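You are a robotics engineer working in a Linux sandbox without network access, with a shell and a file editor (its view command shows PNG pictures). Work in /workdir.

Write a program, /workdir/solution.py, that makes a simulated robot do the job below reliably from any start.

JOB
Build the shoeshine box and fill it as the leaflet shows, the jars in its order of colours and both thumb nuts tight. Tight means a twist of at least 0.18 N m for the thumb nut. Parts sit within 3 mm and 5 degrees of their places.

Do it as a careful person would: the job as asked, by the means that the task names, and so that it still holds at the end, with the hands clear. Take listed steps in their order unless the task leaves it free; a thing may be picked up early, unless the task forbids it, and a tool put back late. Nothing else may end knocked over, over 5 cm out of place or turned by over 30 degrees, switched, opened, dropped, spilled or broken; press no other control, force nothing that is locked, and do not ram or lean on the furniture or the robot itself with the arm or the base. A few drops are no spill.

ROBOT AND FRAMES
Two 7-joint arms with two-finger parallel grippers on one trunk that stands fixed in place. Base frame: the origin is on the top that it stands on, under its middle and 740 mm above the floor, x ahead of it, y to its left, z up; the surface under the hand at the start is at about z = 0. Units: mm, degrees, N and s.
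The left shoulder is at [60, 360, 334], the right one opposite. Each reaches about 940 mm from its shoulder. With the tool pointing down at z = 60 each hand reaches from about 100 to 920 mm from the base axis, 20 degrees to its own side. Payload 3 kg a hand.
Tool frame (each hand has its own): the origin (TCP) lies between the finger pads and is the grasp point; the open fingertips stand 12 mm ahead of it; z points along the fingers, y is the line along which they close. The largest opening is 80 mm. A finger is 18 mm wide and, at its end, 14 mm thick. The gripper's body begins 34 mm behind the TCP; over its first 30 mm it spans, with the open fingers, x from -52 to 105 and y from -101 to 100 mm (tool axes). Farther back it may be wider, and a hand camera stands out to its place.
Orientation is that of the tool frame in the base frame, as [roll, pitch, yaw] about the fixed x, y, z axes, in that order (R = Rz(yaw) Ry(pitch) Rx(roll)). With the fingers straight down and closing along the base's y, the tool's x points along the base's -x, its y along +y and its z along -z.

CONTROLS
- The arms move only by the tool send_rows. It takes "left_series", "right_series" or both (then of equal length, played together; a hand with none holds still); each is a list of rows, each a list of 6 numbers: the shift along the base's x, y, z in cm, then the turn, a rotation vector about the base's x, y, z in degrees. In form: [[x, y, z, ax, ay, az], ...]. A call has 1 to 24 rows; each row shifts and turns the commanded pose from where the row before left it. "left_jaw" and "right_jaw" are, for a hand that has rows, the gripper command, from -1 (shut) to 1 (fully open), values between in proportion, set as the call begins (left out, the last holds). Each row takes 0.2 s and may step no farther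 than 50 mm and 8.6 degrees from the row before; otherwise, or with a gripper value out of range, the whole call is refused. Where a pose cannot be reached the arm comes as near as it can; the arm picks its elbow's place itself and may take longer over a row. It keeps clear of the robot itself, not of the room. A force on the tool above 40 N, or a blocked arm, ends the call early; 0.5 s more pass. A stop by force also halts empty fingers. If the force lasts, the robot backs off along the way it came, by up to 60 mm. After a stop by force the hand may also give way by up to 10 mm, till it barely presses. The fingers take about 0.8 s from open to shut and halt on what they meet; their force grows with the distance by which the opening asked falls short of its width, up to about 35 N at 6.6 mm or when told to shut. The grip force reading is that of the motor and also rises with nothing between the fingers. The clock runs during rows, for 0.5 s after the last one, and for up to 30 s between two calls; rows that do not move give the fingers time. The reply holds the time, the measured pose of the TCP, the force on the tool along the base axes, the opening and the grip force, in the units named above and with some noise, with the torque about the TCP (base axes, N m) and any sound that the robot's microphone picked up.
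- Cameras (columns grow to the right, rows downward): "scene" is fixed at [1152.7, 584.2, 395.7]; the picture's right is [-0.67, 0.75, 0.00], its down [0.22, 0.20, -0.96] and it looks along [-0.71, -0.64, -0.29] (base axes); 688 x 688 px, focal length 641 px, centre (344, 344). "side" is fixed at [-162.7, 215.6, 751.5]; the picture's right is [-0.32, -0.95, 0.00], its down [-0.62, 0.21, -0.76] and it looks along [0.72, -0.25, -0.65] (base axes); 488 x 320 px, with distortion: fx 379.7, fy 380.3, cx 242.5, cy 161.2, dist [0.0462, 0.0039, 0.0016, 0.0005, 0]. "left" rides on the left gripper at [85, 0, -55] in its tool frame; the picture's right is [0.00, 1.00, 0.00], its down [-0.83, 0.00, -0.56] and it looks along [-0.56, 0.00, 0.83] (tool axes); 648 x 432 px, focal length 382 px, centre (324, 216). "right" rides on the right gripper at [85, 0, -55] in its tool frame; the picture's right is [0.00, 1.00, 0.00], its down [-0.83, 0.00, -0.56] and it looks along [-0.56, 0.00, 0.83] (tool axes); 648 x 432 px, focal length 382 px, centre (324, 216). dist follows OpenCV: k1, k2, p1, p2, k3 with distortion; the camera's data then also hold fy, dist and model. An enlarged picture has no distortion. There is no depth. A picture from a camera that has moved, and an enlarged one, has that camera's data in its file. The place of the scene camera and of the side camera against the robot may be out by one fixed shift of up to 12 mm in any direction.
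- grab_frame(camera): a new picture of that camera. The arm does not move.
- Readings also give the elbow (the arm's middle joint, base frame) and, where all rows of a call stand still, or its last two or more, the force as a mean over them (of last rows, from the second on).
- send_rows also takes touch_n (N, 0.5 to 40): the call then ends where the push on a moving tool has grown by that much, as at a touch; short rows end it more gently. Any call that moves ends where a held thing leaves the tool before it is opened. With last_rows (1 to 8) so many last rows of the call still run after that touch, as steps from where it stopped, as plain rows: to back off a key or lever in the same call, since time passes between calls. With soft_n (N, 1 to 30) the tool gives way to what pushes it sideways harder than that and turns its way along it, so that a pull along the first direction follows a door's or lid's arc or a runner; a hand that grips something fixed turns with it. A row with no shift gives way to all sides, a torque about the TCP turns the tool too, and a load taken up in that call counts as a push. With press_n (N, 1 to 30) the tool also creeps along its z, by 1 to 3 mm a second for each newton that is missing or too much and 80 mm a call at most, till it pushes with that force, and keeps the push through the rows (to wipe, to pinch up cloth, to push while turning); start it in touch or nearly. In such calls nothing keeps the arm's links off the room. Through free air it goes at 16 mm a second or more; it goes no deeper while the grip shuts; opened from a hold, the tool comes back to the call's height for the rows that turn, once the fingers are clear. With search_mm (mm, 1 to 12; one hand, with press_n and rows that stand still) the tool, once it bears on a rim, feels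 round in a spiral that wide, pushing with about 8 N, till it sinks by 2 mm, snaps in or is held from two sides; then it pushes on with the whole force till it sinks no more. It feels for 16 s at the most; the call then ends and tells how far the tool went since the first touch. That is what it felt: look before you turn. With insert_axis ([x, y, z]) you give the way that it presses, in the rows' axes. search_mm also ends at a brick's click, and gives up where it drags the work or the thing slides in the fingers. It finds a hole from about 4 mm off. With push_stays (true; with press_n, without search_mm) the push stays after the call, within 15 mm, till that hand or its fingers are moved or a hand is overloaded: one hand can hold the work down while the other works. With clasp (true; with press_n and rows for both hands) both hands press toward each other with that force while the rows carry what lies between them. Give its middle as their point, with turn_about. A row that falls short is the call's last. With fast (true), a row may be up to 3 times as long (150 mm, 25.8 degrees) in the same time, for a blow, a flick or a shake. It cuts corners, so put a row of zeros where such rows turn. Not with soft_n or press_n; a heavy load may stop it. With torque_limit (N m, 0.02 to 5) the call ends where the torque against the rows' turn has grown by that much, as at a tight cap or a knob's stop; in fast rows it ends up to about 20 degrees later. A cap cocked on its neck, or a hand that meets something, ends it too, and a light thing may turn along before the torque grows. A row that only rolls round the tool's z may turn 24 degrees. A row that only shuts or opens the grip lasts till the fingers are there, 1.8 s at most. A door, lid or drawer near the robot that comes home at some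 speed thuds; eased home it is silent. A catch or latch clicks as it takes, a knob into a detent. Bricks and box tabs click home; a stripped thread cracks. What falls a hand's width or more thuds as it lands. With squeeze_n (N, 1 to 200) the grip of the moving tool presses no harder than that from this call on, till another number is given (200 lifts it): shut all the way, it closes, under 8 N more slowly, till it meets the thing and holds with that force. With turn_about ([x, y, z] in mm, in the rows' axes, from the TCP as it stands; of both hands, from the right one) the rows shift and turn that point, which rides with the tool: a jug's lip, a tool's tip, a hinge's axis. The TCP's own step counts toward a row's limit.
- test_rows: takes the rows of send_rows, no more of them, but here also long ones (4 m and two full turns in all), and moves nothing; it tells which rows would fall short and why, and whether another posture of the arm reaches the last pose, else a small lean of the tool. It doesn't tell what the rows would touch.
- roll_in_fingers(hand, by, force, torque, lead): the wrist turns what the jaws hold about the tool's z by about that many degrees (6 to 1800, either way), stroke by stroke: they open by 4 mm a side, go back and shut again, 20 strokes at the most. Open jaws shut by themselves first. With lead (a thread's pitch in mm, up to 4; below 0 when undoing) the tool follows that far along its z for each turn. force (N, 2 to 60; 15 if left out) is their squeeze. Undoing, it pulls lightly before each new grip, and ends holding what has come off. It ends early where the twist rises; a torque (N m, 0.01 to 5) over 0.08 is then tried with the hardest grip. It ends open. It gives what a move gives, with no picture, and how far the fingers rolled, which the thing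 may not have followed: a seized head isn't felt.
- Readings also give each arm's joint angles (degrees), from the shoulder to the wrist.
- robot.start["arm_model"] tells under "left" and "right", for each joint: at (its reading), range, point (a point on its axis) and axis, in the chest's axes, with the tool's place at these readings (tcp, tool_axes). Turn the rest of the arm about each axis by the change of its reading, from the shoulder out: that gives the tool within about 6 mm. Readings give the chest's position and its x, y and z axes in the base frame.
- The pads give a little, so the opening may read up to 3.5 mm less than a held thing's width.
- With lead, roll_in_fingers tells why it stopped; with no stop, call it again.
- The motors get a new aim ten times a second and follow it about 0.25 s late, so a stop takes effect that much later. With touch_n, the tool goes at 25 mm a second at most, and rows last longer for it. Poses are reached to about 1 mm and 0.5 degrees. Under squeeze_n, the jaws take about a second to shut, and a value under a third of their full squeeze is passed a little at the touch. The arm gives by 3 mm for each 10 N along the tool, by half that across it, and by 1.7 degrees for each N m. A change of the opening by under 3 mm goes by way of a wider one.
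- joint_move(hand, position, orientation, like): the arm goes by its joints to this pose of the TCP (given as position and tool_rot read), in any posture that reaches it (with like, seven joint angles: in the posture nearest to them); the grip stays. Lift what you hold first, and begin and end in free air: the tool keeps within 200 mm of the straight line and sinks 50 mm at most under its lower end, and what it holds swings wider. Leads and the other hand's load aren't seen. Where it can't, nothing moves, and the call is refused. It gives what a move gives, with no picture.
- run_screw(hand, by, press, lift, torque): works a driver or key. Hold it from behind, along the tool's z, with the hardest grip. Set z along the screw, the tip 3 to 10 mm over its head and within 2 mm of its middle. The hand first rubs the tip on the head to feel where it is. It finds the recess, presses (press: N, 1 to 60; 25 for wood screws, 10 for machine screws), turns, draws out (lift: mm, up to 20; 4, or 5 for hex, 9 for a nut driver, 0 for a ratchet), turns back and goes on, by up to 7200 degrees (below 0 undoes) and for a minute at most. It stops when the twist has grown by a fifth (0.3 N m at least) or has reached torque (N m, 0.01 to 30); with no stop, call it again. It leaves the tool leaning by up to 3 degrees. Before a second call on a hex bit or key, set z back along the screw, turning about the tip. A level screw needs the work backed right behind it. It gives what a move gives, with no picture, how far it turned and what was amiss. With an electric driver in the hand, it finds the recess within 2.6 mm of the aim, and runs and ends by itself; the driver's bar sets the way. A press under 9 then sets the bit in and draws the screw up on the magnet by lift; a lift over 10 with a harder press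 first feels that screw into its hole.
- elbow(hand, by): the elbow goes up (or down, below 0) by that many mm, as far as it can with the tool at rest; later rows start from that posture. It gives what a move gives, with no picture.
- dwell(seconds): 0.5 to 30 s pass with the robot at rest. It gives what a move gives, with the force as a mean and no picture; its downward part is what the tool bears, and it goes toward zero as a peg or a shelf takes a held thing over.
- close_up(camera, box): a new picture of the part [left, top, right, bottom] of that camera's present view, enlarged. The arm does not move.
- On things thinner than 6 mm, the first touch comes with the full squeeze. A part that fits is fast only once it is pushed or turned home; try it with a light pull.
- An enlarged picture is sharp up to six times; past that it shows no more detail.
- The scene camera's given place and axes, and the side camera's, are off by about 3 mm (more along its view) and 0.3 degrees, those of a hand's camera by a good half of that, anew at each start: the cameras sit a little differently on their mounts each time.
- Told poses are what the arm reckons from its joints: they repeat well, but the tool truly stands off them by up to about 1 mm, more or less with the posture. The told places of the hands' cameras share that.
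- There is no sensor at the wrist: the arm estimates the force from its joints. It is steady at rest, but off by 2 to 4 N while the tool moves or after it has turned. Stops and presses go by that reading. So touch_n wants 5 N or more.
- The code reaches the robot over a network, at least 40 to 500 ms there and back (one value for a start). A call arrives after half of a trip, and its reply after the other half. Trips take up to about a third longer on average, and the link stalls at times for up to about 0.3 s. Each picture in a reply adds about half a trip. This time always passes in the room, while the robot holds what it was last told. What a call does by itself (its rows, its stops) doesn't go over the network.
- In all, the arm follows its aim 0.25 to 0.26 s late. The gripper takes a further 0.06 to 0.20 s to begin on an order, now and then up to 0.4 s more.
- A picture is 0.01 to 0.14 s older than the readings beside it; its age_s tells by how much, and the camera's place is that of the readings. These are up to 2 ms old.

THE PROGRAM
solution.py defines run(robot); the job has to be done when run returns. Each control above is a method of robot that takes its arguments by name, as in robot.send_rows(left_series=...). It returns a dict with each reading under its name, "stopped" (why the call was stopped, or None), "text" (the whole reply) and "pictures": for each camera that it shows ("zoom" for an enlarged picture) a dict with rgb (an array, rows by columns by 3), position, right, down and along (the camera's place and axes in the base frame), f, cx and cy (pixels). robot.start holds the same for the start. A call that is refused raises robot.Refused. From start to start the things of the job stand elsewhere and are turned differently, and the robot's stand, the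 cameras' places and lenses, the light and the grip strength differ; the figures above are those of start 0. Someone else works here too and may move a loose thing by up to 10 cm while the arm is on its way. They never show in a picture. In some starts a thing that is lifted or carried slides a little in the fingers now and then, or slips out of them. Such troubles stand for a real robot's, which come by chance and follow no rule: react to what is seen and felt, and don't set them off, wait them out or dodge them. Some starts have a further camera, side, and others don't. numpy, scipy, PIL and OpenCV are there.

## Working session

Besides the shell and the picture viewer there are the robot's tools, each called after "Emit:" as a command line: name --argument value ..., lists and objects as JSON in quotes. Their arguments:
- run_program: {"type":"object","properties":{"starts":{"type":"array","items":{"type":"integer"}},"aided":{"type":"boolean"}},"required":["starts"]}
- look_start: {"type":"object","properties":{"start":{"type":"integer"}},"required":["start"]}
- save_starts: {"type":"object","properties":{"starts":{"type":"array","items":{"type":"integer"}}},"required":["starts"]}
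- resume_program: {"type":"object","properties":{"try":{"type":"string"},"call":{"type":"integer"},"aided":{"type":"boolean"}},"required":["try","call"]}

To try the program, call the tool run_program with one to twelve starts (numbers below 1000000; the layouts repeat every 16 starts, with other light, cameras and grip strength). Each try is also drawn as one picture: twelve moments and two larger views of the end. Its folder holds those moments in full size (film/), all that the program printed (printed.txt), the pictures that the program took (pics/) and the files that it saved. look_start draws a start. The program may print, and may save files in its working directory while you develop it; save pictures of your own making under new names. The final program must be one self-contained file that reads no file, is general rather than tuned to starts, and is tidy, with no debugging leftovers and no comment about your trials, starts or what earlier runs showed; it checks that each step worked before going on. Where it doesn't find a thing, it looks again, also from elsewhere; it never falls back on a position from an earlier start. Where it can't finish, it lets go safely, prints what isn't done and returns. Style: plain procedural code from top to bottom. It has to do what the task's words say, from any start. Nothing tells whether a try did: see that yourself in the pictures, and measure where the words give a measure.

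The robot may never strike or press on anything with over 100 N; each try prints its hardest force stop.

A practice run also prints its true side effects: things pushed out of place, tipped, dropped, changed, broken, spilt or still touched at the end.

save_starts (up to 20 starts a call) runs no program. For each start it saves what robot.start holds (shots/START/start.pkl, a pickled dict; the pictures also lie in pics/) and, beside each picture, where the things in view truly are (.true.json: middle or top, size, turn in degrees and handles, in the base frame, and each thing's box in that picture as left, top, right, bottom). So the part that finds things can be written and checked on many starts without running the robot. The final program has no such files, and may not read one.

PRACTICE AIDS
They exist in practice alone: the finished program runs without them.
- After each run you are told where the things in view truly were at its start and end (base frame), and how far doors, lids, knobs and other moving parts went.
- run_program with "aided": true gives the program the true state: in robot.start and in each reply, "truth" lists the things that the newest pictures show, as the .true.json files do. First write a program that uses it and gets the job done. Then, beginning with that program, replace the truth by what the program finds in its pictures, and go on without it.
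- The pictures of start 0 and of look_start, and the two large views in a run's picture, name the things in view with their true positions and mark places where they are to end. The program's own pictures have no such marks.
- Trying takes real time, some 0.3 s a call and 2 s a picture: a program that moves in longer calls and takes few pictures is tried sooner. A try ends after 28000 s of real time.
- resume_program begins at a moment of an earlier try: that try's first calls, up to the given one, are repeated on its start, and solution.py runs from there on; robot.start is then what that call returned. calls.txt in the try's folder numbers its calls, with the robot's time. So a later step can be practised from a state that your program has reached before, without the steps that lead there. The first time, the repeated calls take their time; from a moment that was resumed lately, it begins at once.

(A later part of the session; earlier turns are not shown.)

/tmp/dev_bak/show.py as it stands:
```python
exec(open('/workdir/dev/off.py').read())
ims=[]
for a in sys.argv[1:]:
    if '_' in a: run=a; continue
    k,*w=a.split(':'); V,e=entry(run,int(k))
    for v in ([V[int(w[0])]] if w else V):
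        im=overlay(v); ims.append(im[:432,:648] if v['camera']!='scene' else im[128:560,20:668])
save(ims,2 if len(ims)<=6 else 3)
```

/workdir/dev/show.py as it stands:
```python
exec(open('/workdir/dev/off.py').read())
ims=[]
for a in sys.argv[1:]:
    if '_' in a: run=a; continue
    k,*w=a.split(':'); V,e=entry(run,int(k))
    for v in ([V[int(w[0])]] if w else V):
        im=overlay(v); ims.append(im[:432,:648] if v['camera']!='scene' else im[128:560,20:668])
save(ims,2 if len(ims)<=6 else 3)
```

```bash
cd /workdir/runs; sed -n '/== jar holder/,$p' 013_start19/trace.txt | cut -c1-230 | head -50; grep -n 'best.*jar holder' 013_start19/trace.txt | head -3
```

```text
== jar holder after call 42
    #43 79s send l15 {'left_jaw': 0.75} [676.2 244.  248.2] [179.2   0.   89.7] F [-2.5 -2.8 -2.8] w 69.9
   best19 jar holder on None L=0.90 d[ 2.8 -0.6  0.2  0.4 -0.1 -0.1] at [638. 219.   9.] lean 0
    #45 81s send l2  [637.3 247.2 248.3] [179.4  -0.2  89.9] F [-2.6  1.1 -3.5] w 69.9
    #46 83s send l7  [638.2 246.1  61.6] [179.8  -0.3  90.3] F [-4.  -0.9 -2.6] w 69.9
   best20 jar holder on None L=0.09 d[ 2.  -0.7  4.7  0.  -1.3 -0.3] at [638. 221.  14.] lean 2
  > take(left,jar holder)=False
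    #50 87s send l17 {'left_jaw': 1.0} [689.9 143.3 315.1] [-170.9  -42.1   94.3] F [-1.9  0.2 -0.2] w 80.0
    #53 91s send l14 {'left_jaw': 1.0} [632.3 260.7 326.3] [-172.   -25.9  176.2] F [ 0.   1.1 -0.9] w 80.0
   best21 jar holder on None L=0.69 d[32.4 23.4 -3.4  0.9  1.5  0.8] at [615. 253.  11.] lean 1
  > locate(jar holder)=True
    #55 97s send l15 {'left_jaw': 0.75} [655.6 281.2 326.5] [-179.6   -0.1   90. ] F [-3.2  0.6 -0.7] w 69.9
   best22 jar holder on None L=0.90 d[ 2.1 -0.9 -0.5  0.1 -0.4 -0. ] at [616. 255.  11.] lean 1
    #57 98s send l2  [615.4 283.7 326.1] [-179.6   -0.1   90.7] F [-2.5  1.  -1.4] w 69.9
    #58 101s send l9  [616.3 282.9  62.9] [-179.3   -0.7   90.2] F [-2.9 -1.5 -0.2] w 69.9
   best23 jar holder on None L=0.88 d[-0.9  0.2 -1.7 -0.1  0.2  0. ] at [616. 255.   9.] lean 1
    #60 104s send l13 {'touch_n': 10} [616.4 281.7  36.9] [-179.2   -0.6   90.2] F [ 0.4  0.9 -0.3] w 69.9 stopped in row 12 (left hand) touch
    #61 105s send l2 {'left_jaw': 0.75} [616.4 281.7  37. ] [-179.3   -0.6   90.2] F [ 0.2  0.5 -0.4] w 69.9
    #62 107s send l6  [616.4 282.3  81.7] [-179.3   -0.6   90.2] F [-1.8 -1.  -2.8] w 69.9
  > take(left,jar holder)=False
    #65 111s send l16 {'left_jaw': 1.0} [667.  177.  316.1] [-171.2  -41.8   94.8] F [ 1.5  1.8 -2.3] w 80.0
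    #68 114s send l14 {'left_jaw': 1.0} [609.3 294.  326.5] [-172.2  -26.2  176.1] F [ 2.1  2.9 -1.3] w 80.0
   best24 jar holder on None L=0.79 d[-1.4  0.5  2.  -0.4  0.2  0. ] at [615. 253.  11.] lean 0
  > locate(jar holder)=True
    #70 121s send l15 {'left_jaw': 0.75} [655.5 282.  326.5] [179.8   0.   90.4] F [ 0.3 -0.2 -0.4] w 69.9
   best25 jar holder on None L=0.89 d[ 2.1 -0.6 -0.8  0.1 -0.3 -0. ] at [616. 255.  10.] lean 0
    #72 123s send l2  [615.7 282.6 325.9] [-179.9   -0.2   90.5] F [-0.1  2.2 -3.1] w 69.9
    #73 125s send l9  [615.8 283.2  62.4] [-179.5   -0.3   90. ] F [ 0.4  0.9 -2.1] w 69.9
   best26 jar holder on None L=0.85 d[-0.9  0.1 -1.1  0.   0.1 -0. ] at [616. 254.   9.] lean 0
    #75 128s send l13 {'touch_n': 10} [615.9 282.4  37.2] [-179.7   -0.7   90.5] F [ 0.4 -1.3  1.3] w 69.9 stopped in row 12 (left hand) touch
    #76 129s send l2 {'left_jaw': 0.75} [616.  282.7  37.3] [-179.8   -0.7   90.5] F [ 1.  -0.2  0.8] w 69.9
    #77 131s send l6  [616.1 282.5  82.5] [-179.8   -0.7   90.5] F [-0.2 -0.3 -2.3] w 69.9
  > take(left,jar holder)=False
    #80 135s send l16 {'left_jaw': 1.0} [667.4 176.3 316.1] [-171.1  -41.7   94.5] F [ 0.2  2.5 -0.9] w 80.0
    #83 139s send l14 {'left_jaw': 1.0} [609.5 294.6 325.7] [-172.3  -26.3  176.1] F [2.1 1.1 2.4] w 80.0
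   best27 jar holder on None L=0.76 d[-1.   0.6  2.  -0.1  0.2  0.1] at [615. 253.  11.] lean 0
  > locate(jar holder)=True
    #85 145s send l15 {'left_jaw': 0.75} [655.3 282.2 325.7] [179.9  -0.1  90.3] F [-1.6 -1.4  1.9] w 69.9
   best28 jar holder on None L=0.89 d[ 2.  -0.7 -0.2  0.1 -0.4 -0. ] at [616. 255.  11.] lean 1
    #87 147s send l2  [616.  283.  325.7] [-179.8   -0.3   90.5] F [-0.8  0.5  0.7] w 69.9
    #88 149s send l9  [616.2 282.6  63.2] [-179.6   -0.8   90.4] F [-0.9 -0.6  0.7] w 69.9
   best29 jar holder on None L=0.86 d[-1.   0.2 -1.8  0.   0.2 -0. ] at [616. 254.   9.] lean 0
    #90 152s send l13 {'touch_n': 10} [616.3 282.4  36.9] [-179.5   -0.1   90.4] F [-0.5  1.9  1.5] w 69.9 stopped in row 12 (left hand) touch
    #91 153s send l2 {'left_jaw': 0.75} [616.3 282.4  37. ] [-179.7   -0.1   90.5] F [-0.1  1.7  0.9] w 70.1
    #92 155s send l6  [615.7 282.3  82.2] [-179.7   -0.1   90.4] F [ 0.1  1.5 -0.3] w 69.9
  > take(left,jar holder)=False
    #95 159s send l16 {'left_jaw': 1.0} [668.3 176.1 315.8] [-171.4  -42.    94.8] F [0.8 3.2 1.2] w 80.0
    #98 163s send l14 {'left_jaw': 1.0} [609.2 294.1 325.5] [-172.1  -26.2  175.7] F [ 1.9  3.1 -0.5] w 80.0
   best30 jar holder on None L=0.76 d[-1.1  0.6  1.8 -0.1  0.2 -0. ] at [615. 253.  11.] lean 0
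  > locate(jar holder)=True
4:   best0 jar holder on None L=0.85 d[127.1 -14.1   8.9  -0.5  -0.6  90. ] at [637. 216.   9.] lean 1
40:   best19 jar holder on None L=0.90 d[ 2.8 -0.6  0.2  0.4 -0.1 -0.1] at [638. 219.   9.] lean 0
43:   best20 jar holder on None L=0.09 d[ 2.  -0.7  4.7  0.  -1.3 -0.3] at [638. 221.  14.] lean 2
```

```bash
cd /workdir/runs; sed -n '/== brush after/,$p' 013_start20/trace.txt | cut -c1-200 | head -52
```

```text
== brush after call 149
    #150 276s send l12 {'left_jaw': 0.35} [425.3 157.5 194.7] [180.   -0.2  89.9] F [ 1.9 -0.9 -1.3] w 53.6
   best74 brush on None L=0.74 d[ 0.7 -0.5 -2.2  0.4 -0.1 -0.2] at [386. 158.  11.] lean 1
    #152 278s send l2  [385.6 156.7 194.1] [-179.4   -0.1   89.9] F [4.5 0.9 0. ] w 53.6
    #153 279s send l5  [386.4 158.2  82.6] [-178.9    0.    89.9] F [ 0.9 -0.8 -0.1] w 53.6
   best75 brush on None L=0.58 d[-0.6  0.4 -1.6  0.3  1.   0.3] at [385. 157.  10.] lean 1
    #155 283s send l13 {'touch_n': 10} [385.9 157.8  46.3] [-179.1    0.6   89.9] F [ 1.1  2.3 -0.5] w 53.6
    #156 285s send l2 {'left_jaw': -1.0} [386.3 157.7  46.3] [-179.3    0.6   89.9] F [1.  1.6 2.8] w 39.6
    #157 287s send l6  [385.7 157.9  76.2] [-179.3    0.9   89.9] F [ 0.1  1.5 -2.3] w 39.6
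  > take(left,brush)=True
    #158 291s send l14  [444.8 -87.3 161.2] [-179.6    0.4   89.5] F [ 0.8  1.8 -0.7] w 39.6
   fit76 frame d[-0.1  0.1 -1.9  0.1  0.   0.1] s0.13 [0.76, 0.83]
   best77 brush on left L=0.38 d[ 4.3 -0.5 -3.6  0.5 -0.9 -0.4] at [445. -83. 122.] lean 1
   fit78 brush d[ 0.1  0.   0.1  0.2 -0.  -0. ] s0.20 [0.5, 0.44]; frame d[ 0. -0. -0. -0. -0.  0.] s0.12 [0.76, 0.83]
  > measure(left,brush)=0.41
    #161 295s send l9  [442.7 -91.4  73.8] [179.5   0.6  90.5] F [ 0.6  1.3 -0.3] w 39.6
   fit79 frame d[ 0.3 -0.2 -1.7  0.   0.  -0.1] s0.09 [0.85, 0.83]
   best80 brush on left L=0.46 d[-5.2 -0.7  2.8  0.5  3.3  0.6] at [444. -93.  37.] lean 3
   fit81 brush d[ 0.1  0.   0.1  0.2 -0.1  0.1] s0.19 [0.79, 0.45]; frame d[ 0.  0.  0. -0. -0. -0.] s0.09 [0.9, 0.83]
  > measure(left,brush)=0.45
    #164 299s send l2  [442.1 -87.4  71. ] [178.6  -2.2  89.2] F [ 0.1 -0.2 -1.4] w 39.6
   fit82 frame d[ 0.3 -0.1 -1.9  0.   0.1 -0. ] s0.09 [0.92, 0.83]
   best83 brush on left L=0.41 d[ 0.8 -0.4  0.6 -0.2 -0.7 -0.1] at [445. -86.  35.] lean 1
   fit84 brush d[ 0.  -0.2  0.  -0.1  0.   0.3] s0.20 [0.79, 0.44]; frame d[-0.  -0.  -0.1  0.   0.  -0. ] s0.09 [0.9, 0.83]
  > measure(left,brush)=0.44
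    #167 302s send l1  [442.1 -88.2  65.7] [178.8  -1.7  89.2] F [ 1.4  0.6 -0.6] w 39.6
    #168 305s send l8 {'touch_n': 10} [442.3 -88.2  51.3] [178.9  -1.2  89. ] F [ 0.  -0.1  0.7] w 39.6 stopped in row 8 (left hand) touch
    #169 306s send l3 {'touch_n': 10} [442.1 -88.1  51.3] [178.9  -1.2  89.1] F [ 0.3 -0.6 -0.1] w 39.6 stopped in row 3 (left hand) touch
  > put(left,brush)=True
    #170 308s send l2 {'left_jaw': 0.18} [442.2 -87.8  50.9] [178.8  -1.5  89.1] F [ 1.   1.4 -0.7] w 46.4
    #171 310s send l6  [442.1 -87.1  96.6] [178.8  -1.5  89.1] F [-1.4  0.9 -0.1] w 46.4
   fit85 frame d[-0.3  0.1 -1.8  0.1  0.2  0.1] s0.07 [0.76, 0.83]
   best86 brush on frame L=0.43 d[-0.   1.6 -0.8  2.3  0.4 -0.5] at [443. -88.  15.] lean 3
   fit87 brush d[ 0.2  0.4  0.   0.7 -0.1 -0. ] s0.21 [0.84, 0.43]; frame d[-0.1 -0.  -0.1  0.   0.   0. ] s0.07 [0.77, 0.83]
  > measure(left,brush)=0.43
    #174 317s send l24  [405.4 394.  379.5] [179.8  -0.1 141. ] F [-0.1 -1.2  1. ] w 46.4
    #175 318s send l3  [399.  480.3 379.3] [-179.7    0.1  150.1] F [1.9 0.6 0.2] w 46.4
    #177 322s send r12 {'right_jaw': 1.0} [ 526.9 -126.5  379.7] [ 170.6  -41.8 -174.1] F [-2.   1.  -0.5] w 80.0
    #178 323s send r4  [ 527.  -127.1  315.6] [ 170.5  -41.8 -174. ] F [-2.   0.2 -0.4] w 80.0
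    #181 326s send r7 {'right_jaw': 1.0} [436.1 -47.5 327. ] [-172.3  -25.7  175.7] F [-2.   1.3  0.2] w 80.0
   best88 brush on None L=0.80 d[-0.5 -1.  -2.9 -3.1 -0.9 -0. ] at [443. -88.  12.] lean 0
  > locate(brush)=True
    #183 333s send r15 {'right_jaw': 0.35} [403.2 -87.2 326.8] [-179.8   -0.1  -90.7] F [ 0.7  1.  -2.6] w 54.0
   best89 brush on None L=0.94 d[ 3.  -1.3  6.1  0.2  0.  -0.1] at [442. -91.  18.] lean 0
    #185 334s send r2  [441.7 -91.4 327. ] [-179.9   -0.1  -91.2] F [ 1.2  1.4 -1.8] w 54.0
    #186 337s send r8  [441.5 -91.1  88.3] [-179.7    0.1  -91.2] F [-0.4  0.8 -1. ] w 54.0
   best90 brush on None L=0.66 d[-1.6  0.6 -4.2  0.2  0.1 -0.1] at [442. -90.  14.] lean 0
    #188 340s send r13 {'touch_n': 10} [442.7 -89.4  49.9] [-179.8    0.2  -90.8] F [ 0.5 -0.3 -0.6] w 54.0
    #189 342s send r2 {'right_jaw': -1.0} [442.7 -89.4  50. ] [-179.8    0.2  -90.8] F [ 0.5 -0.3  0. ] w 39.6
    #190 344s send r6  [441.8 -89.8  79.7] [-179.8    0.2  -90.8] F [ 1.5 -0.2 -3.3] w 39.6
  > take(right,brush)=True
    #191 345s send r2  [444.8 -86.3  86.1] [-179.9   -0.2  -90.3] F [ 1.6  0.6 -1.6] w 39.6
```

```bash
cd /workdir/dev; export OMP_NUM_THREADS=1 OPENBLAS_NUM_THREADS=1; cat dbg.py; python3 show.py 013_start19 19 20 21 22 23
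```

```text
def overlay(view,names=None,up=1):
    im=(255*(np.clip(view['image']/max(np.percentile(view['image'],99),1),0,1))**0.8).astype(np.uint8)
    if up!=1: im=cv2.resize(im,None,fx=up,fy=up,interpolation=cv2.INTER_CUBIC)
    im=np.ascontiguousarray(im)
    for n in (names or things):
        e=visible_edges(view,n)
        if len(e['points'])<1: continue
        o,s=edge_candidates(view,e,1.0); w=np.hypot(.3*e['scale'],.8)[:,None]
        ok=(s*np.exp(-.5*(o/w)**2)).max(1)>.3
        for p,k in zip(e['pixels'],ok):
            q=np.round((p+.5)*up-.5).astype(int); im[q[1],q[0]]=(0,255,255) if k else (255,0,255)
    return im
```

View /workdir/pics/a.png

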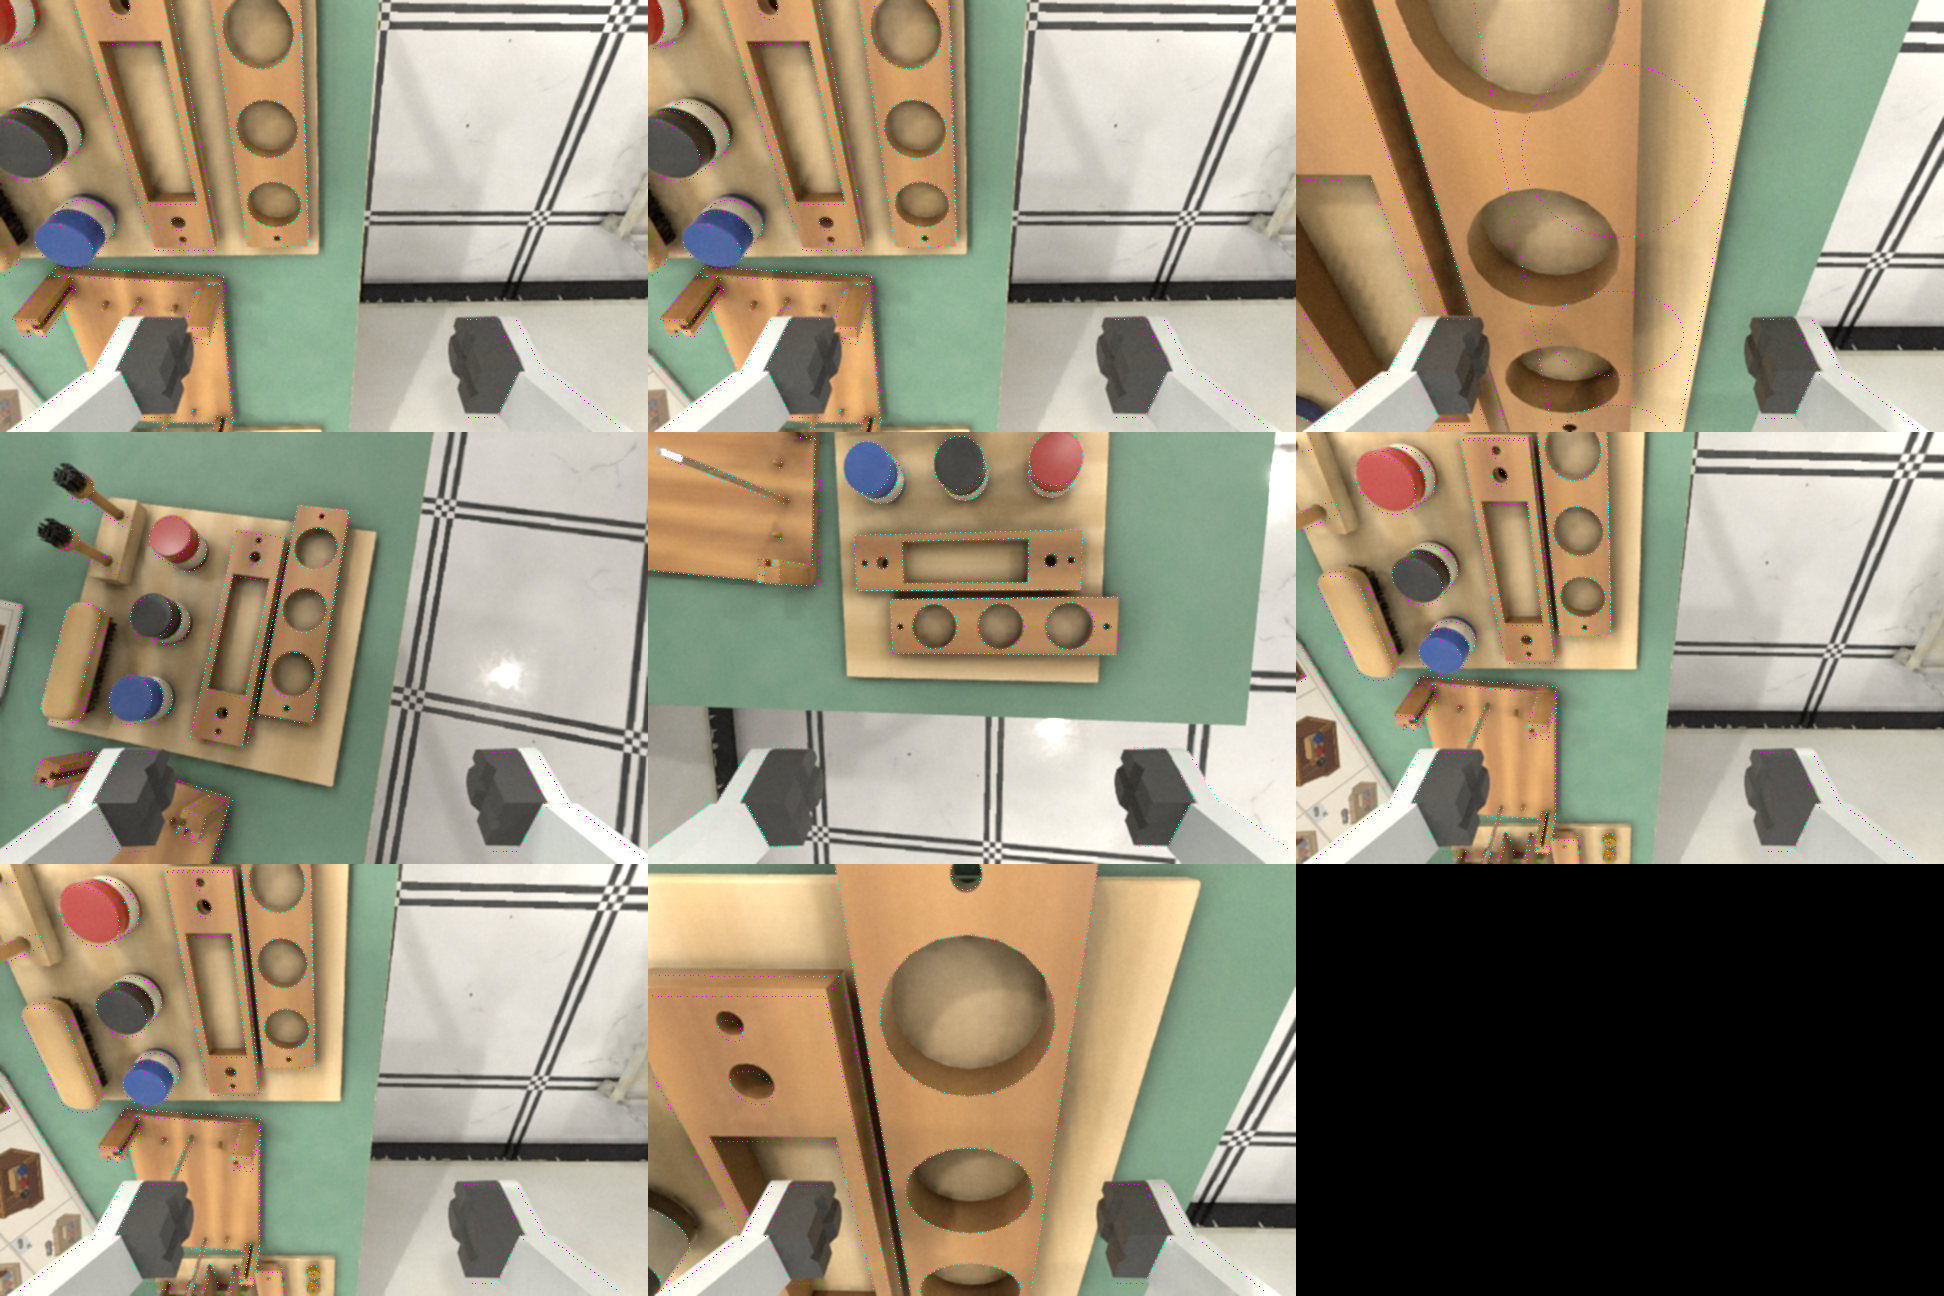

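```bash
cd /workdir/runs; for s in 17 18 20 21 22 24; do echo "--- $s"; grep -B3 -A7 'take(.*=False' 013_start$s/trace.txt | grep -E 'best|take|stopped' | cut -c1-170 | head -12; done
```

```text
--- 17
   best70 blue jar on None L=0.04 d[-0.3  0.1 -1.  -0.  -0.1  0.6] at [449. 136.   7.] lean 0
  > take(left,blue jar)=False
   best71 blue jar on None L=0.71 d[  13.2  -59.2    1.5   -0.    -0.1 -102.5] at [504. 162.   9.] lean 0
   best72 blue jar on None L=0.82 d[ 0.6 -0.1 -0.4  0.1  0.  -0.2] at [504. 163.   8.] lean 0
   best118 second dauber on None L=0.48 d[-0.3  0.   0.2  0.   0.2  0.3] at [362. 273.  10.] lean 0
  > take(left,second dauber)=False
   best119 second dauber on None L=0.52 d[   0.3   -0.3    1.1    0.3   -0.6 -105.6] at [362. 273.  11.] lean 0
   best120 second dauber on None L=0.58 d[-3.7  1.7 -7.9  0.2  0.1  0.1] at [361. 269.   3.] lean 0
   best121 second dauber on None L=0.48 d[ 3.  -1.1  5.9  0.2  0.1  0.1] at [361. 272.   9.] lean 0
  > take(left,second dauber)=False
   best122 second dauber on None L=0.50 d[   0.5   -0.4    2.8   -0.    -0.5 -105.2] at [362. 273.  11.] lean 0
   best123 second dauber on None L=0.56 d[-1.5  0.8 -1.2  0.1  0.1  0.2] at [361. 271.  10.] lean 0
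--- 18
   best56 red jar on None L=0.04 d[-0.1  0.1 -0.6 -0.1 -0.2  0.9] at [469. 300.   7.] lean 0
  > take(left,red jar)=False
   best57 red jar on None L=0.76 d[-56.6 -77.2   2.   -0.    0.4 -46. ] at [485. 205.   9.] lean 0
   best58 red jar on None L=0.72 d[ 1.8  0.4 -0.4 -0.1  0.   0.1] at [484. 207.   8.] lean 0
   best105 brush on None L=0.40 d[ 3.6 -0.3  6.9  0.3  0.3  0.8] at [466. -94.  32.] lean 1
  > take(right,brush)=False
   best106 brush on None L=0.62 d[ -3.    1.4 -17.6  -0.6   0.6 179.9] at [468. -91.  15.] lean 0
   best107 brush on None L=0.86 d[-0.2 -0.9 10.7  0.2  0.1 -0.8] at [467. -91.  25.] lean 0
   best108 brush on None L=0.46 d[ 3.1 -0.1  5.9  0.2  0.7  0.1] at [467. -94.  31.] lean 1
  > take(right,brush)=False
   best109 brush on None L=0.63 d[  -2.6    0.8  -16.8    1.3   -0.6 -179.2] at [468. -91.  14.] lean 0
   best110 brush on None L=0.84 d[-0.4 -0.9 11.   0.2  0.1 -1. ] at [467. -90.  25.] lean 0
--- 20
--- 21
   best75 brush on None L=0.45 d[-0.8  0.5 -2.2  0.1  0.4  0.1] at [384. 158.  10.] lean 1
  > take(left,brush)=False
   best76 brush on None L=0.65 d[-1.  -0.  -4.  -0.6 -0.2  0.5] at [384. 157.   6.] lean 0
   best77 brush on None L=0.83 d[ 2.9 -0.4  8.1  0.1  0.  -0.4] at [385. 160.  14.] lean 0
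   best78 brush on None L=0.46 d[-1.9  0.3 -3.2  0.1  0.7 -0.1] at [384. 158.  11.] lean 1
  > take(left,brush)=False
   best79 brush on None L=0.67 d[-1.5 -0.1 -4.5 -0.2 -0.7  0.5] at [384. 157.   6.] lean 0
   best80 brush on None L=0.83 d[ 3.2 -0.4  7.3  0.1 -0.  -0.4] at [385. 160.  14.] lean 0
   best105 brush on None L=0.47 d[ 2.7 -0.6  5.9  0.2  0.6  0.6] at [467. -91.  32.] lean 1
  > take(right,brush)=False
   best106 brush on None L=0.60 d[  -3.2   -0.3  -16.1    0.9   -0.4 -179.5] at [467. -88.  16.] lean 0
--- 22
   best31 brush holder on None L=0.13 d[-1.9  1.  -4.4  0.1  1.5  0.5] at [544. 211.   4.] lean 1
  > take(left,brush holder)=False
   best32 brush holder on None L=0.81 d[-23.5 -75.7   4.8  -0.7  -1.3   0.1] at [620. 188.   9.] lean 0
   best33 brush holder on None L=0.95 d[ 1.2 -1.3 -0.4  0.2 -0.1  0. ] at [621. 189.   9.] lean 0
--- 24
   best20 jar holder on None L=0.24 d[ 3.  -0.6  6.7  0.2 -1.3  0.2] at [636. 219.  15.] lean 1
  > take(left,jar holder)=False
   best21 jar holder on None L=0.77 d[31.4  5.2 -6.6  0.2  1.2 -0.8] at [631. 251.   9.] lean 0
   best22 jar holder on None L=0.91 d[ 0.8 -0.6 -0.   0.1 -0.1 -0. ] at [632. 251.   9.] lean 0
    #167 334s send l13 {'touch_n': 10} [381.8 162.   49.9] [-179.9    0.9   88.7] F [-2.1 -1.4  0.3] w 53.5 stopped in row 13 (left hand) touch
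  > take(left,brush)=False
   best79 brush on None L=0.70 d[-0.9  0.7 -2.2 -0.3 -1.1  0.2] at [381. 160.   7.] lean 0
   best80 brush on None L=0.87 d[ 2.8 -1.8  6.5  0.1  0.  -0.2] at [383. 163.  14.] lean 0
```

```bash
cd /workdir/dev; export OMP_NUM_THREADS=1 OPENBLAS_NUM_THREADS=1; python3 show.py 013_start20 75:1 78:0 84 87
```

```text
(no output)
```

View /workdir/pics/a.png

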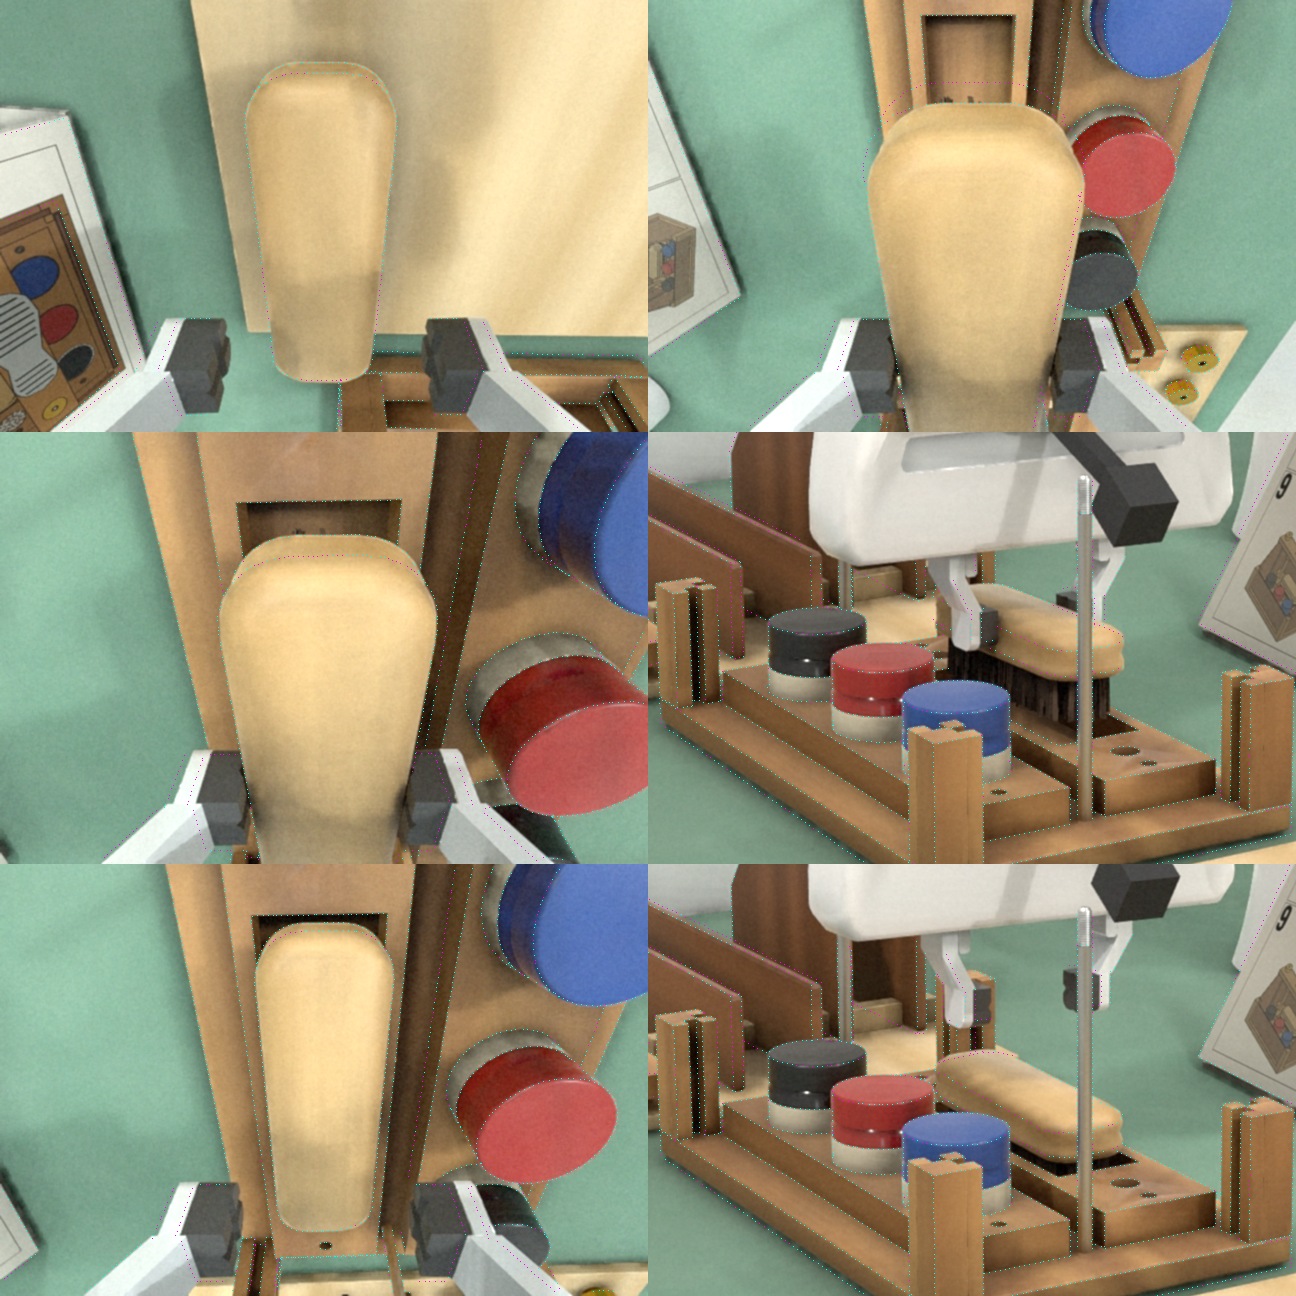

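```bash
cd /workdir/runs; for s in 17 18 20 21 22 24; do echo "--- $s"; grep -E 'best.* on (left|right)|sits|stopped' 013_start$s/trace.txt | grep -v 'brush on\|sits(brush)' | grep -E 'best|sits' | sed 's/best[0-9]* //; s/ at \[.*//; s/  */ /g' | cut -c1-80 | paste - - - | head -8; done; grep -h -o 'w [0-9.]* [a-zA-Z].*' 013*/trace.txt | sed 's/w [0-9.]* //; s/[0-9]\+/N/g' | sort | uniq -c
```

```text
--- 17
 jar holder on left L=0.64 d[ 2.1 -0.1 0.6 -0.5 -0.1 -0.2]	 jar holder on left L=0.59 d[ 3.1 -1.2 2.6 0. -0.2 -0.2]	 jar holder on left L=0.59 d[-2.8 1.5 -2.7 -0.1 -1.2 -0.1]
 jar holder on left L=0.91 d[ 0.2 0. -0.2 0.1 -0. 0.1]	 > sits(jar holder)=True[ 0.2 0.2 0. 0.1 -0.1 -0. ]	 brush holder on left L=0.84 d[ 0.9 -0.1 0.2 -0.9 -0.1 -0.1]
 brush holder on left L=0.83 d[-0.9 -0. 0.2 -0.1 0.2 0.1]	 > sits(brush holder)=True[-0.8 0.8 -0.3 -0.1 -0. 0. ]	 black jar on left L=0.80 d[ 0.9 -0.5 1.6 -0.1 0.1 0. ]
 black jar on left L=0.79 d[ 0.3 -0.2 -0.1 0.2 0.3 0. ]	 > sits(black jar)=True[-1. -0.2 0. 0.1 0.5 -0. ]	 red jar on left L=0.69 d[ 0.2 -0.2 1.2 0. 0.5 0. ]
 red jar on left L=0.69 d[-0.2 0.2 0.4 0.1 0.4 -0. ]	 > sits(red jar)=True[-1. -0.1 0.2 0.3 0.6 -0.1]	 blue jar on left L=0.68 d[ 1.2 -0.3 1.3 -0.1 0.2 -0. ]
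 blue jar on left L=0.74 d[-0.5 0.1 -0.5 -0. 0.2 0. ]	 > sits(blue jar)=True[-1.1 0.3 0.1 0.5 0.6 -0.2]	 first dauber on left L=0.68 d[ 2. 1.3 2.9 0. 0.4 -0. ]
 first dauber on left L=0.63 d[ 0.1 0.2 0.4 -0. 0. -0. ]	 > sits(first dauber)=True[-0.4 -1.4 1.7 -0.7 0.2 -0. ]	
--- 18
 jar holder on left L=0.39 d[ 1.5 0. -2.1 -0. -3.5 0.8]	 jar holder on left L=0.61 d[ 0.6 -0.1 3.6 0.1 2.1 -1.1]	 jar holder on left L=0.87 d[-0. 0.3 -0.3 -0. -0. 0. ]
 > sits(jar holder)=True[ 0.1 -0.1 0. 0.1 -0.1 -0.2]	 brush holder on left L=0.58 d[ 1.2 0.6 1.1 -0.9 -0. 0.1]	 brush holder on left L=0.81 d[ 0. 0.1 0.7 -0. 0. 0.1]
 > sits(brush holder)=True[-0.6 0.7 -0.1 -0.1 -0. -0.1]	 black jar on left L=0.85 d[ 1.4 0.3 -0.2 -0.3 -0.4 -0. ]	 black jar on left L=0.79 d[-0.3 0.1 0.6 -0.1 0.6 -0. ]
 > sits(black jar)=True[-0.3 -0.3 0.5 -0.2 -0.1 -0.2]	 red jar on left L=0.68 d[ 0.9 0.4 -0.5 -0.3 0.1 -0. ]	 red jar on left L=0.75 d[-0.5 -0.1 0.5 0.2 0.3 -0. ]
 > sits(red jar)=True[-0.7 0.2 0.4 0.4 0.4 0.1]	 blue jar on left L=0.74 d[ 1.3 0.5 -0.3 -0.1 -0.7 -0.1]	 blue jar on left L=0.78 d[-0.1 0.1 0.3 0.2 0. 0. ]
 > sits(blue jar)=True[-1.2 0.4 0.3 0.7 0.4 -0.3]		
--- 20
 jar holder on left L=0.44 d[ 0.6 -1. 2.7 -0. 0. -0. ]	 jar holder on left L=0.72 d[-0. 0.8 0.1 0.3 -0.4 -0.2]	 > sits(jar holder)=True[-0.2 -0.4 0.1 0. -0. 0.1]
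 brush holder on left L=0.65 d[ 0.7 -0.6 0.2 -0.3 -0.2 -0.8]	 brush holder on left L=0.84 d[ 0.4 -0.2 0.3 -0.3 0.3 0.2]	 > sits(brush holder)=True[-0.2 0.5 0. -0.1 -0. 0. ]
 black jar on left L=0.78 d[ 1.7 -1.3 -0.2 0. 0.2 0. ]	 black jar on left L=0.80 d[-0.2 -0.1 -0.1 0. 0.3 -0. ]	 > sits(black jar)=True[-0.8 -0.1 0.3 -0.5 0.1 -0.6]
 red jar on left L=0.70 d[-0.5 -1.6 0.1 0.2 0.1 0. ]	 red jar on left L=0.70 d[-0.3 0.4 0.7 0.2 0.6 -0. ]	 > sits(red jar)=True[-1.1 -0.1 0.3 0.4 0.4 -0.3]
 blue jar on left L=0.72 d[-0.1 -1.2 0.5 0.2 0.8 -0. ]	 blue jar on left L=0.78 d[-0.1 0.2 0.8 0.1 0.2 -0. ]	 > sits(blue jar)=True[-1.3 -0.3 0.3 0.2 0.6 -0.3]
--- 21
 jar holder on left L=0.90 d[-0. 0.7 0.2 -0. 0.6 0.1]	 jar holder on left L=0.82 d[-0.4 0.1 -0.1 0.2 -0.2 -0. ]	 > sits(jar holder)=True[-0.3 0.1 0.1 0.1 -0.1 0. ]
 brush holder on left L=0.83 d[-0.2 0.6 0.8 -0.5 -0.1 0.1]	 brush holder on left L=0.86 d[-0.5 -0.1 0.1 -0. -0. 0. ]	 > sits(brush holder)=True[-0.7 0.9 -0.2 -0.1 -0. 0. ]
 black jar on left L=0.75 d[-0.2 -0. 0.8 -0.3 -0.5 -0. ]	 black jar on left L=0.82 d[-0.1 0.3 -0.2 -0.1 0.4 -0. ]	 > sits(black jar)=True[-0.6 0.1 0.1 0.2 0. 0. ]
 red jar on left L=0.68 d[ 0.6 0.9 -0.4 0.1 -0.5 0. ]	 red jar on left L=0.66 d[-0.9 -0.3 0. 0.1 0.9 -0. ]	 > sits(red jar)=True[-0.3 0.1 0.2 0.6 0.2 0.1]
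 blue jar on left L=0.69 d[-0.5 0.7 -0.2 -0.1 0.2 -0. ]	 blue jar on left L=0.74 d[ 0. 0.2 -0.4 0.1 -0.1 -0. ]	 > sits(blue jar)=True[-0.7 0.7 0.3 0.8 0.2 -0. ]
--- 22
 jar holder on left L=0.67 d[ 0.4 -0.2 0.7 -0.1 -0.1 -0. ]	 jar holder on left L=0.71 d[ 0.2 -0.2 -0.1 0.2 -0.1 0. ]	 > sits(jar holder)=True[ 0.3 -0.3 0.1 0.1 -0. -0. ]
 brush holder on left L=0.60 d[-0. -0.5 1.4 -0.4 0.2 -0.1]	 brush holder on left L=0.87 d[ 0.1 0.1 -0.1 0. -0.2 0.3]	 > sits(brush holder)=True[ 0.4 0.6 0.1 -0.1 -0. 0. ]
 black jar on left L=0.79 d[ 0. -0.6 0.3 -0.3 0.4 0. ]	 black jar on left L=0.82 d[-0.4 -0.3 0.1 0.1 0.3 0. ]	 > sits(black jar)=True[-0.7 -0.4 0.3 -0.2 0.2 0.2]
 red jar on left L=0.71 d[-1.4 -0.5 -0.8 0.1 -0.3 -0. ]	 red jar on left L=0.75 d[ 0.3 0. 0.1 0.1 0.1 -0. ]	 > sits(red jar)=True[-0.9 -0.3 0.3 0.4 0.4 0.1]
 blue jar on left L=0.76 d[ 0.1 -0.5 0.1 -0.2 0.2 0.1]	 blue jar on left L=0.79 d[ 0.6 -0.3 0.1 0.2 0.2 -0. ]	 > sits(blue jar)=True[-0.8 0.2 0.3 0.7 0.3 -0.2]
--- 24
 jar holder on left L=0.48 d[ 0.8 -0. -0.5 -0.2 -1.1 -0. ]	 jar holder on left L=0.80 d[ 0.4 -0.5 0.5 0.2 -0.3 -0.2]	 > sits(jar holder)=True[ 0.7 -0.3 0. 0.1 -0. -0.1]
 brush holder on left L=0.58 d[ 1.5 -0.2 0.6 -0.8 -0.2 0.1]	 brush holder on left L=0.89 d[-0.3 -0. 0.7 -0.2 0.1 0.1]	 > sits(brush holder)=True[-0.2 0.6 0. -0.1 -0. -0. ]
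 black jar on left L=0.70 d[-0. -0.4 0.8 -0.1 0.6 0. ]	 black jar on left L=0.71 d[ 0.3 -0.3 -0.6 -0. -0.3 -0. ]	 > sits(black jar)=True[-0.8 -0.1 -0.1 0.1 0.3 -0.2]
 red jar on left L=0.74 d[ 0.1 -0.2 -0. 0. 0.1 -0. ]	 red jar on left L=0.73 d[-0.4 -0.3 0.1 0.2 0.2 0. ]	 > sits(red jar)=True[-0.9 -0.1 0.3 0.2 0.5 -0.2]
 blue jar on left L=0.73 d[ 0.8 -0.7 0.4 -0.1 0.6 -0. ]	 blue jar on left L=0.78 d[ 0.3 0.4 -0. 0.1 -0.2 -0. ]	 > sits(blue jar)=True[-1.3 0.3 0.1 0.6 0.4 -0.2]
     26 stopped in row N (left hand) touch
      5 stopped in row N (right hand) touch
```

```bash
cd /workdir/dev; export OMP_NUM_THREADS=1 OPENBLAS_NUM_THREADS=1; grep -A28 '== first dauber' ../runs/013_start17/trace.txt | grep -E 'best|fit|>' | cut -c1-150; python3 show.py 013_start17 121 112 115 013_start18 23:1
```

```text
   best106 first dauber on None L=0.55 d[-2.4  0.9 -7.6  0.   0.   0.2] at [359. 325.   2.] lean 0
   best107 first dauber on None L=0.52 d[ 1.4 -0.8  4.8  0.1  0.1  0.2] at [360. 326.   7.] lean 0
  > take(left,first dauber)=True
   fit108 frame d[ 2.8 -1.  -0.3  0.1  0.1  0. ] s0.15 [0.78, 0.77]
   best109 first dauber on left L=0.68 d[ 2.   1.3  2.9  0.   0.4 -0. ] at [ 447. -174.  143.] lean 0
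   fit110 first dauber d[-0.   0.1  0.   0.1 -0.  -0. ] s0.26 [0.84, 0.85]; frame d[ 0. -0. -0. -0.  0.  0.] s0.13 [0.78, 0.77]
  > measure(left,first dauber)=0.69
   fit111 frame d[ 0.2 -0.2 -0.6  0.2  0.1 -0.1] s0.14 [0.82, 0.81]
   best112 first dauber on left L=0.63 d[ 0.1  0.2  0.4 -0.   0.  -0. ] at [ 445. -171.   37.] lean 0
   fit113 first dauber d[-0.1  0.  -0.2  0.   0.1 -0. ] s0.24 [0.76, 0.78]; frame d[-0.   0.1 -0.2  0.1  0.   0. ] s0.13 [0.82, 0.81]
  > measure(left,first dauber)=0.64
  > put(left,first dauber)=True
   fit114 frame d[ 0.2 -0.6 -0.2  0.1  0.1  0. ] s0.15 [0.82, 0.79]
   best115 first dauber on frame L=0.61 d[-0.6 -1.4  0.4 -1.   0.1 -0.3] at [ 446. -172.   16.] lean 1
```

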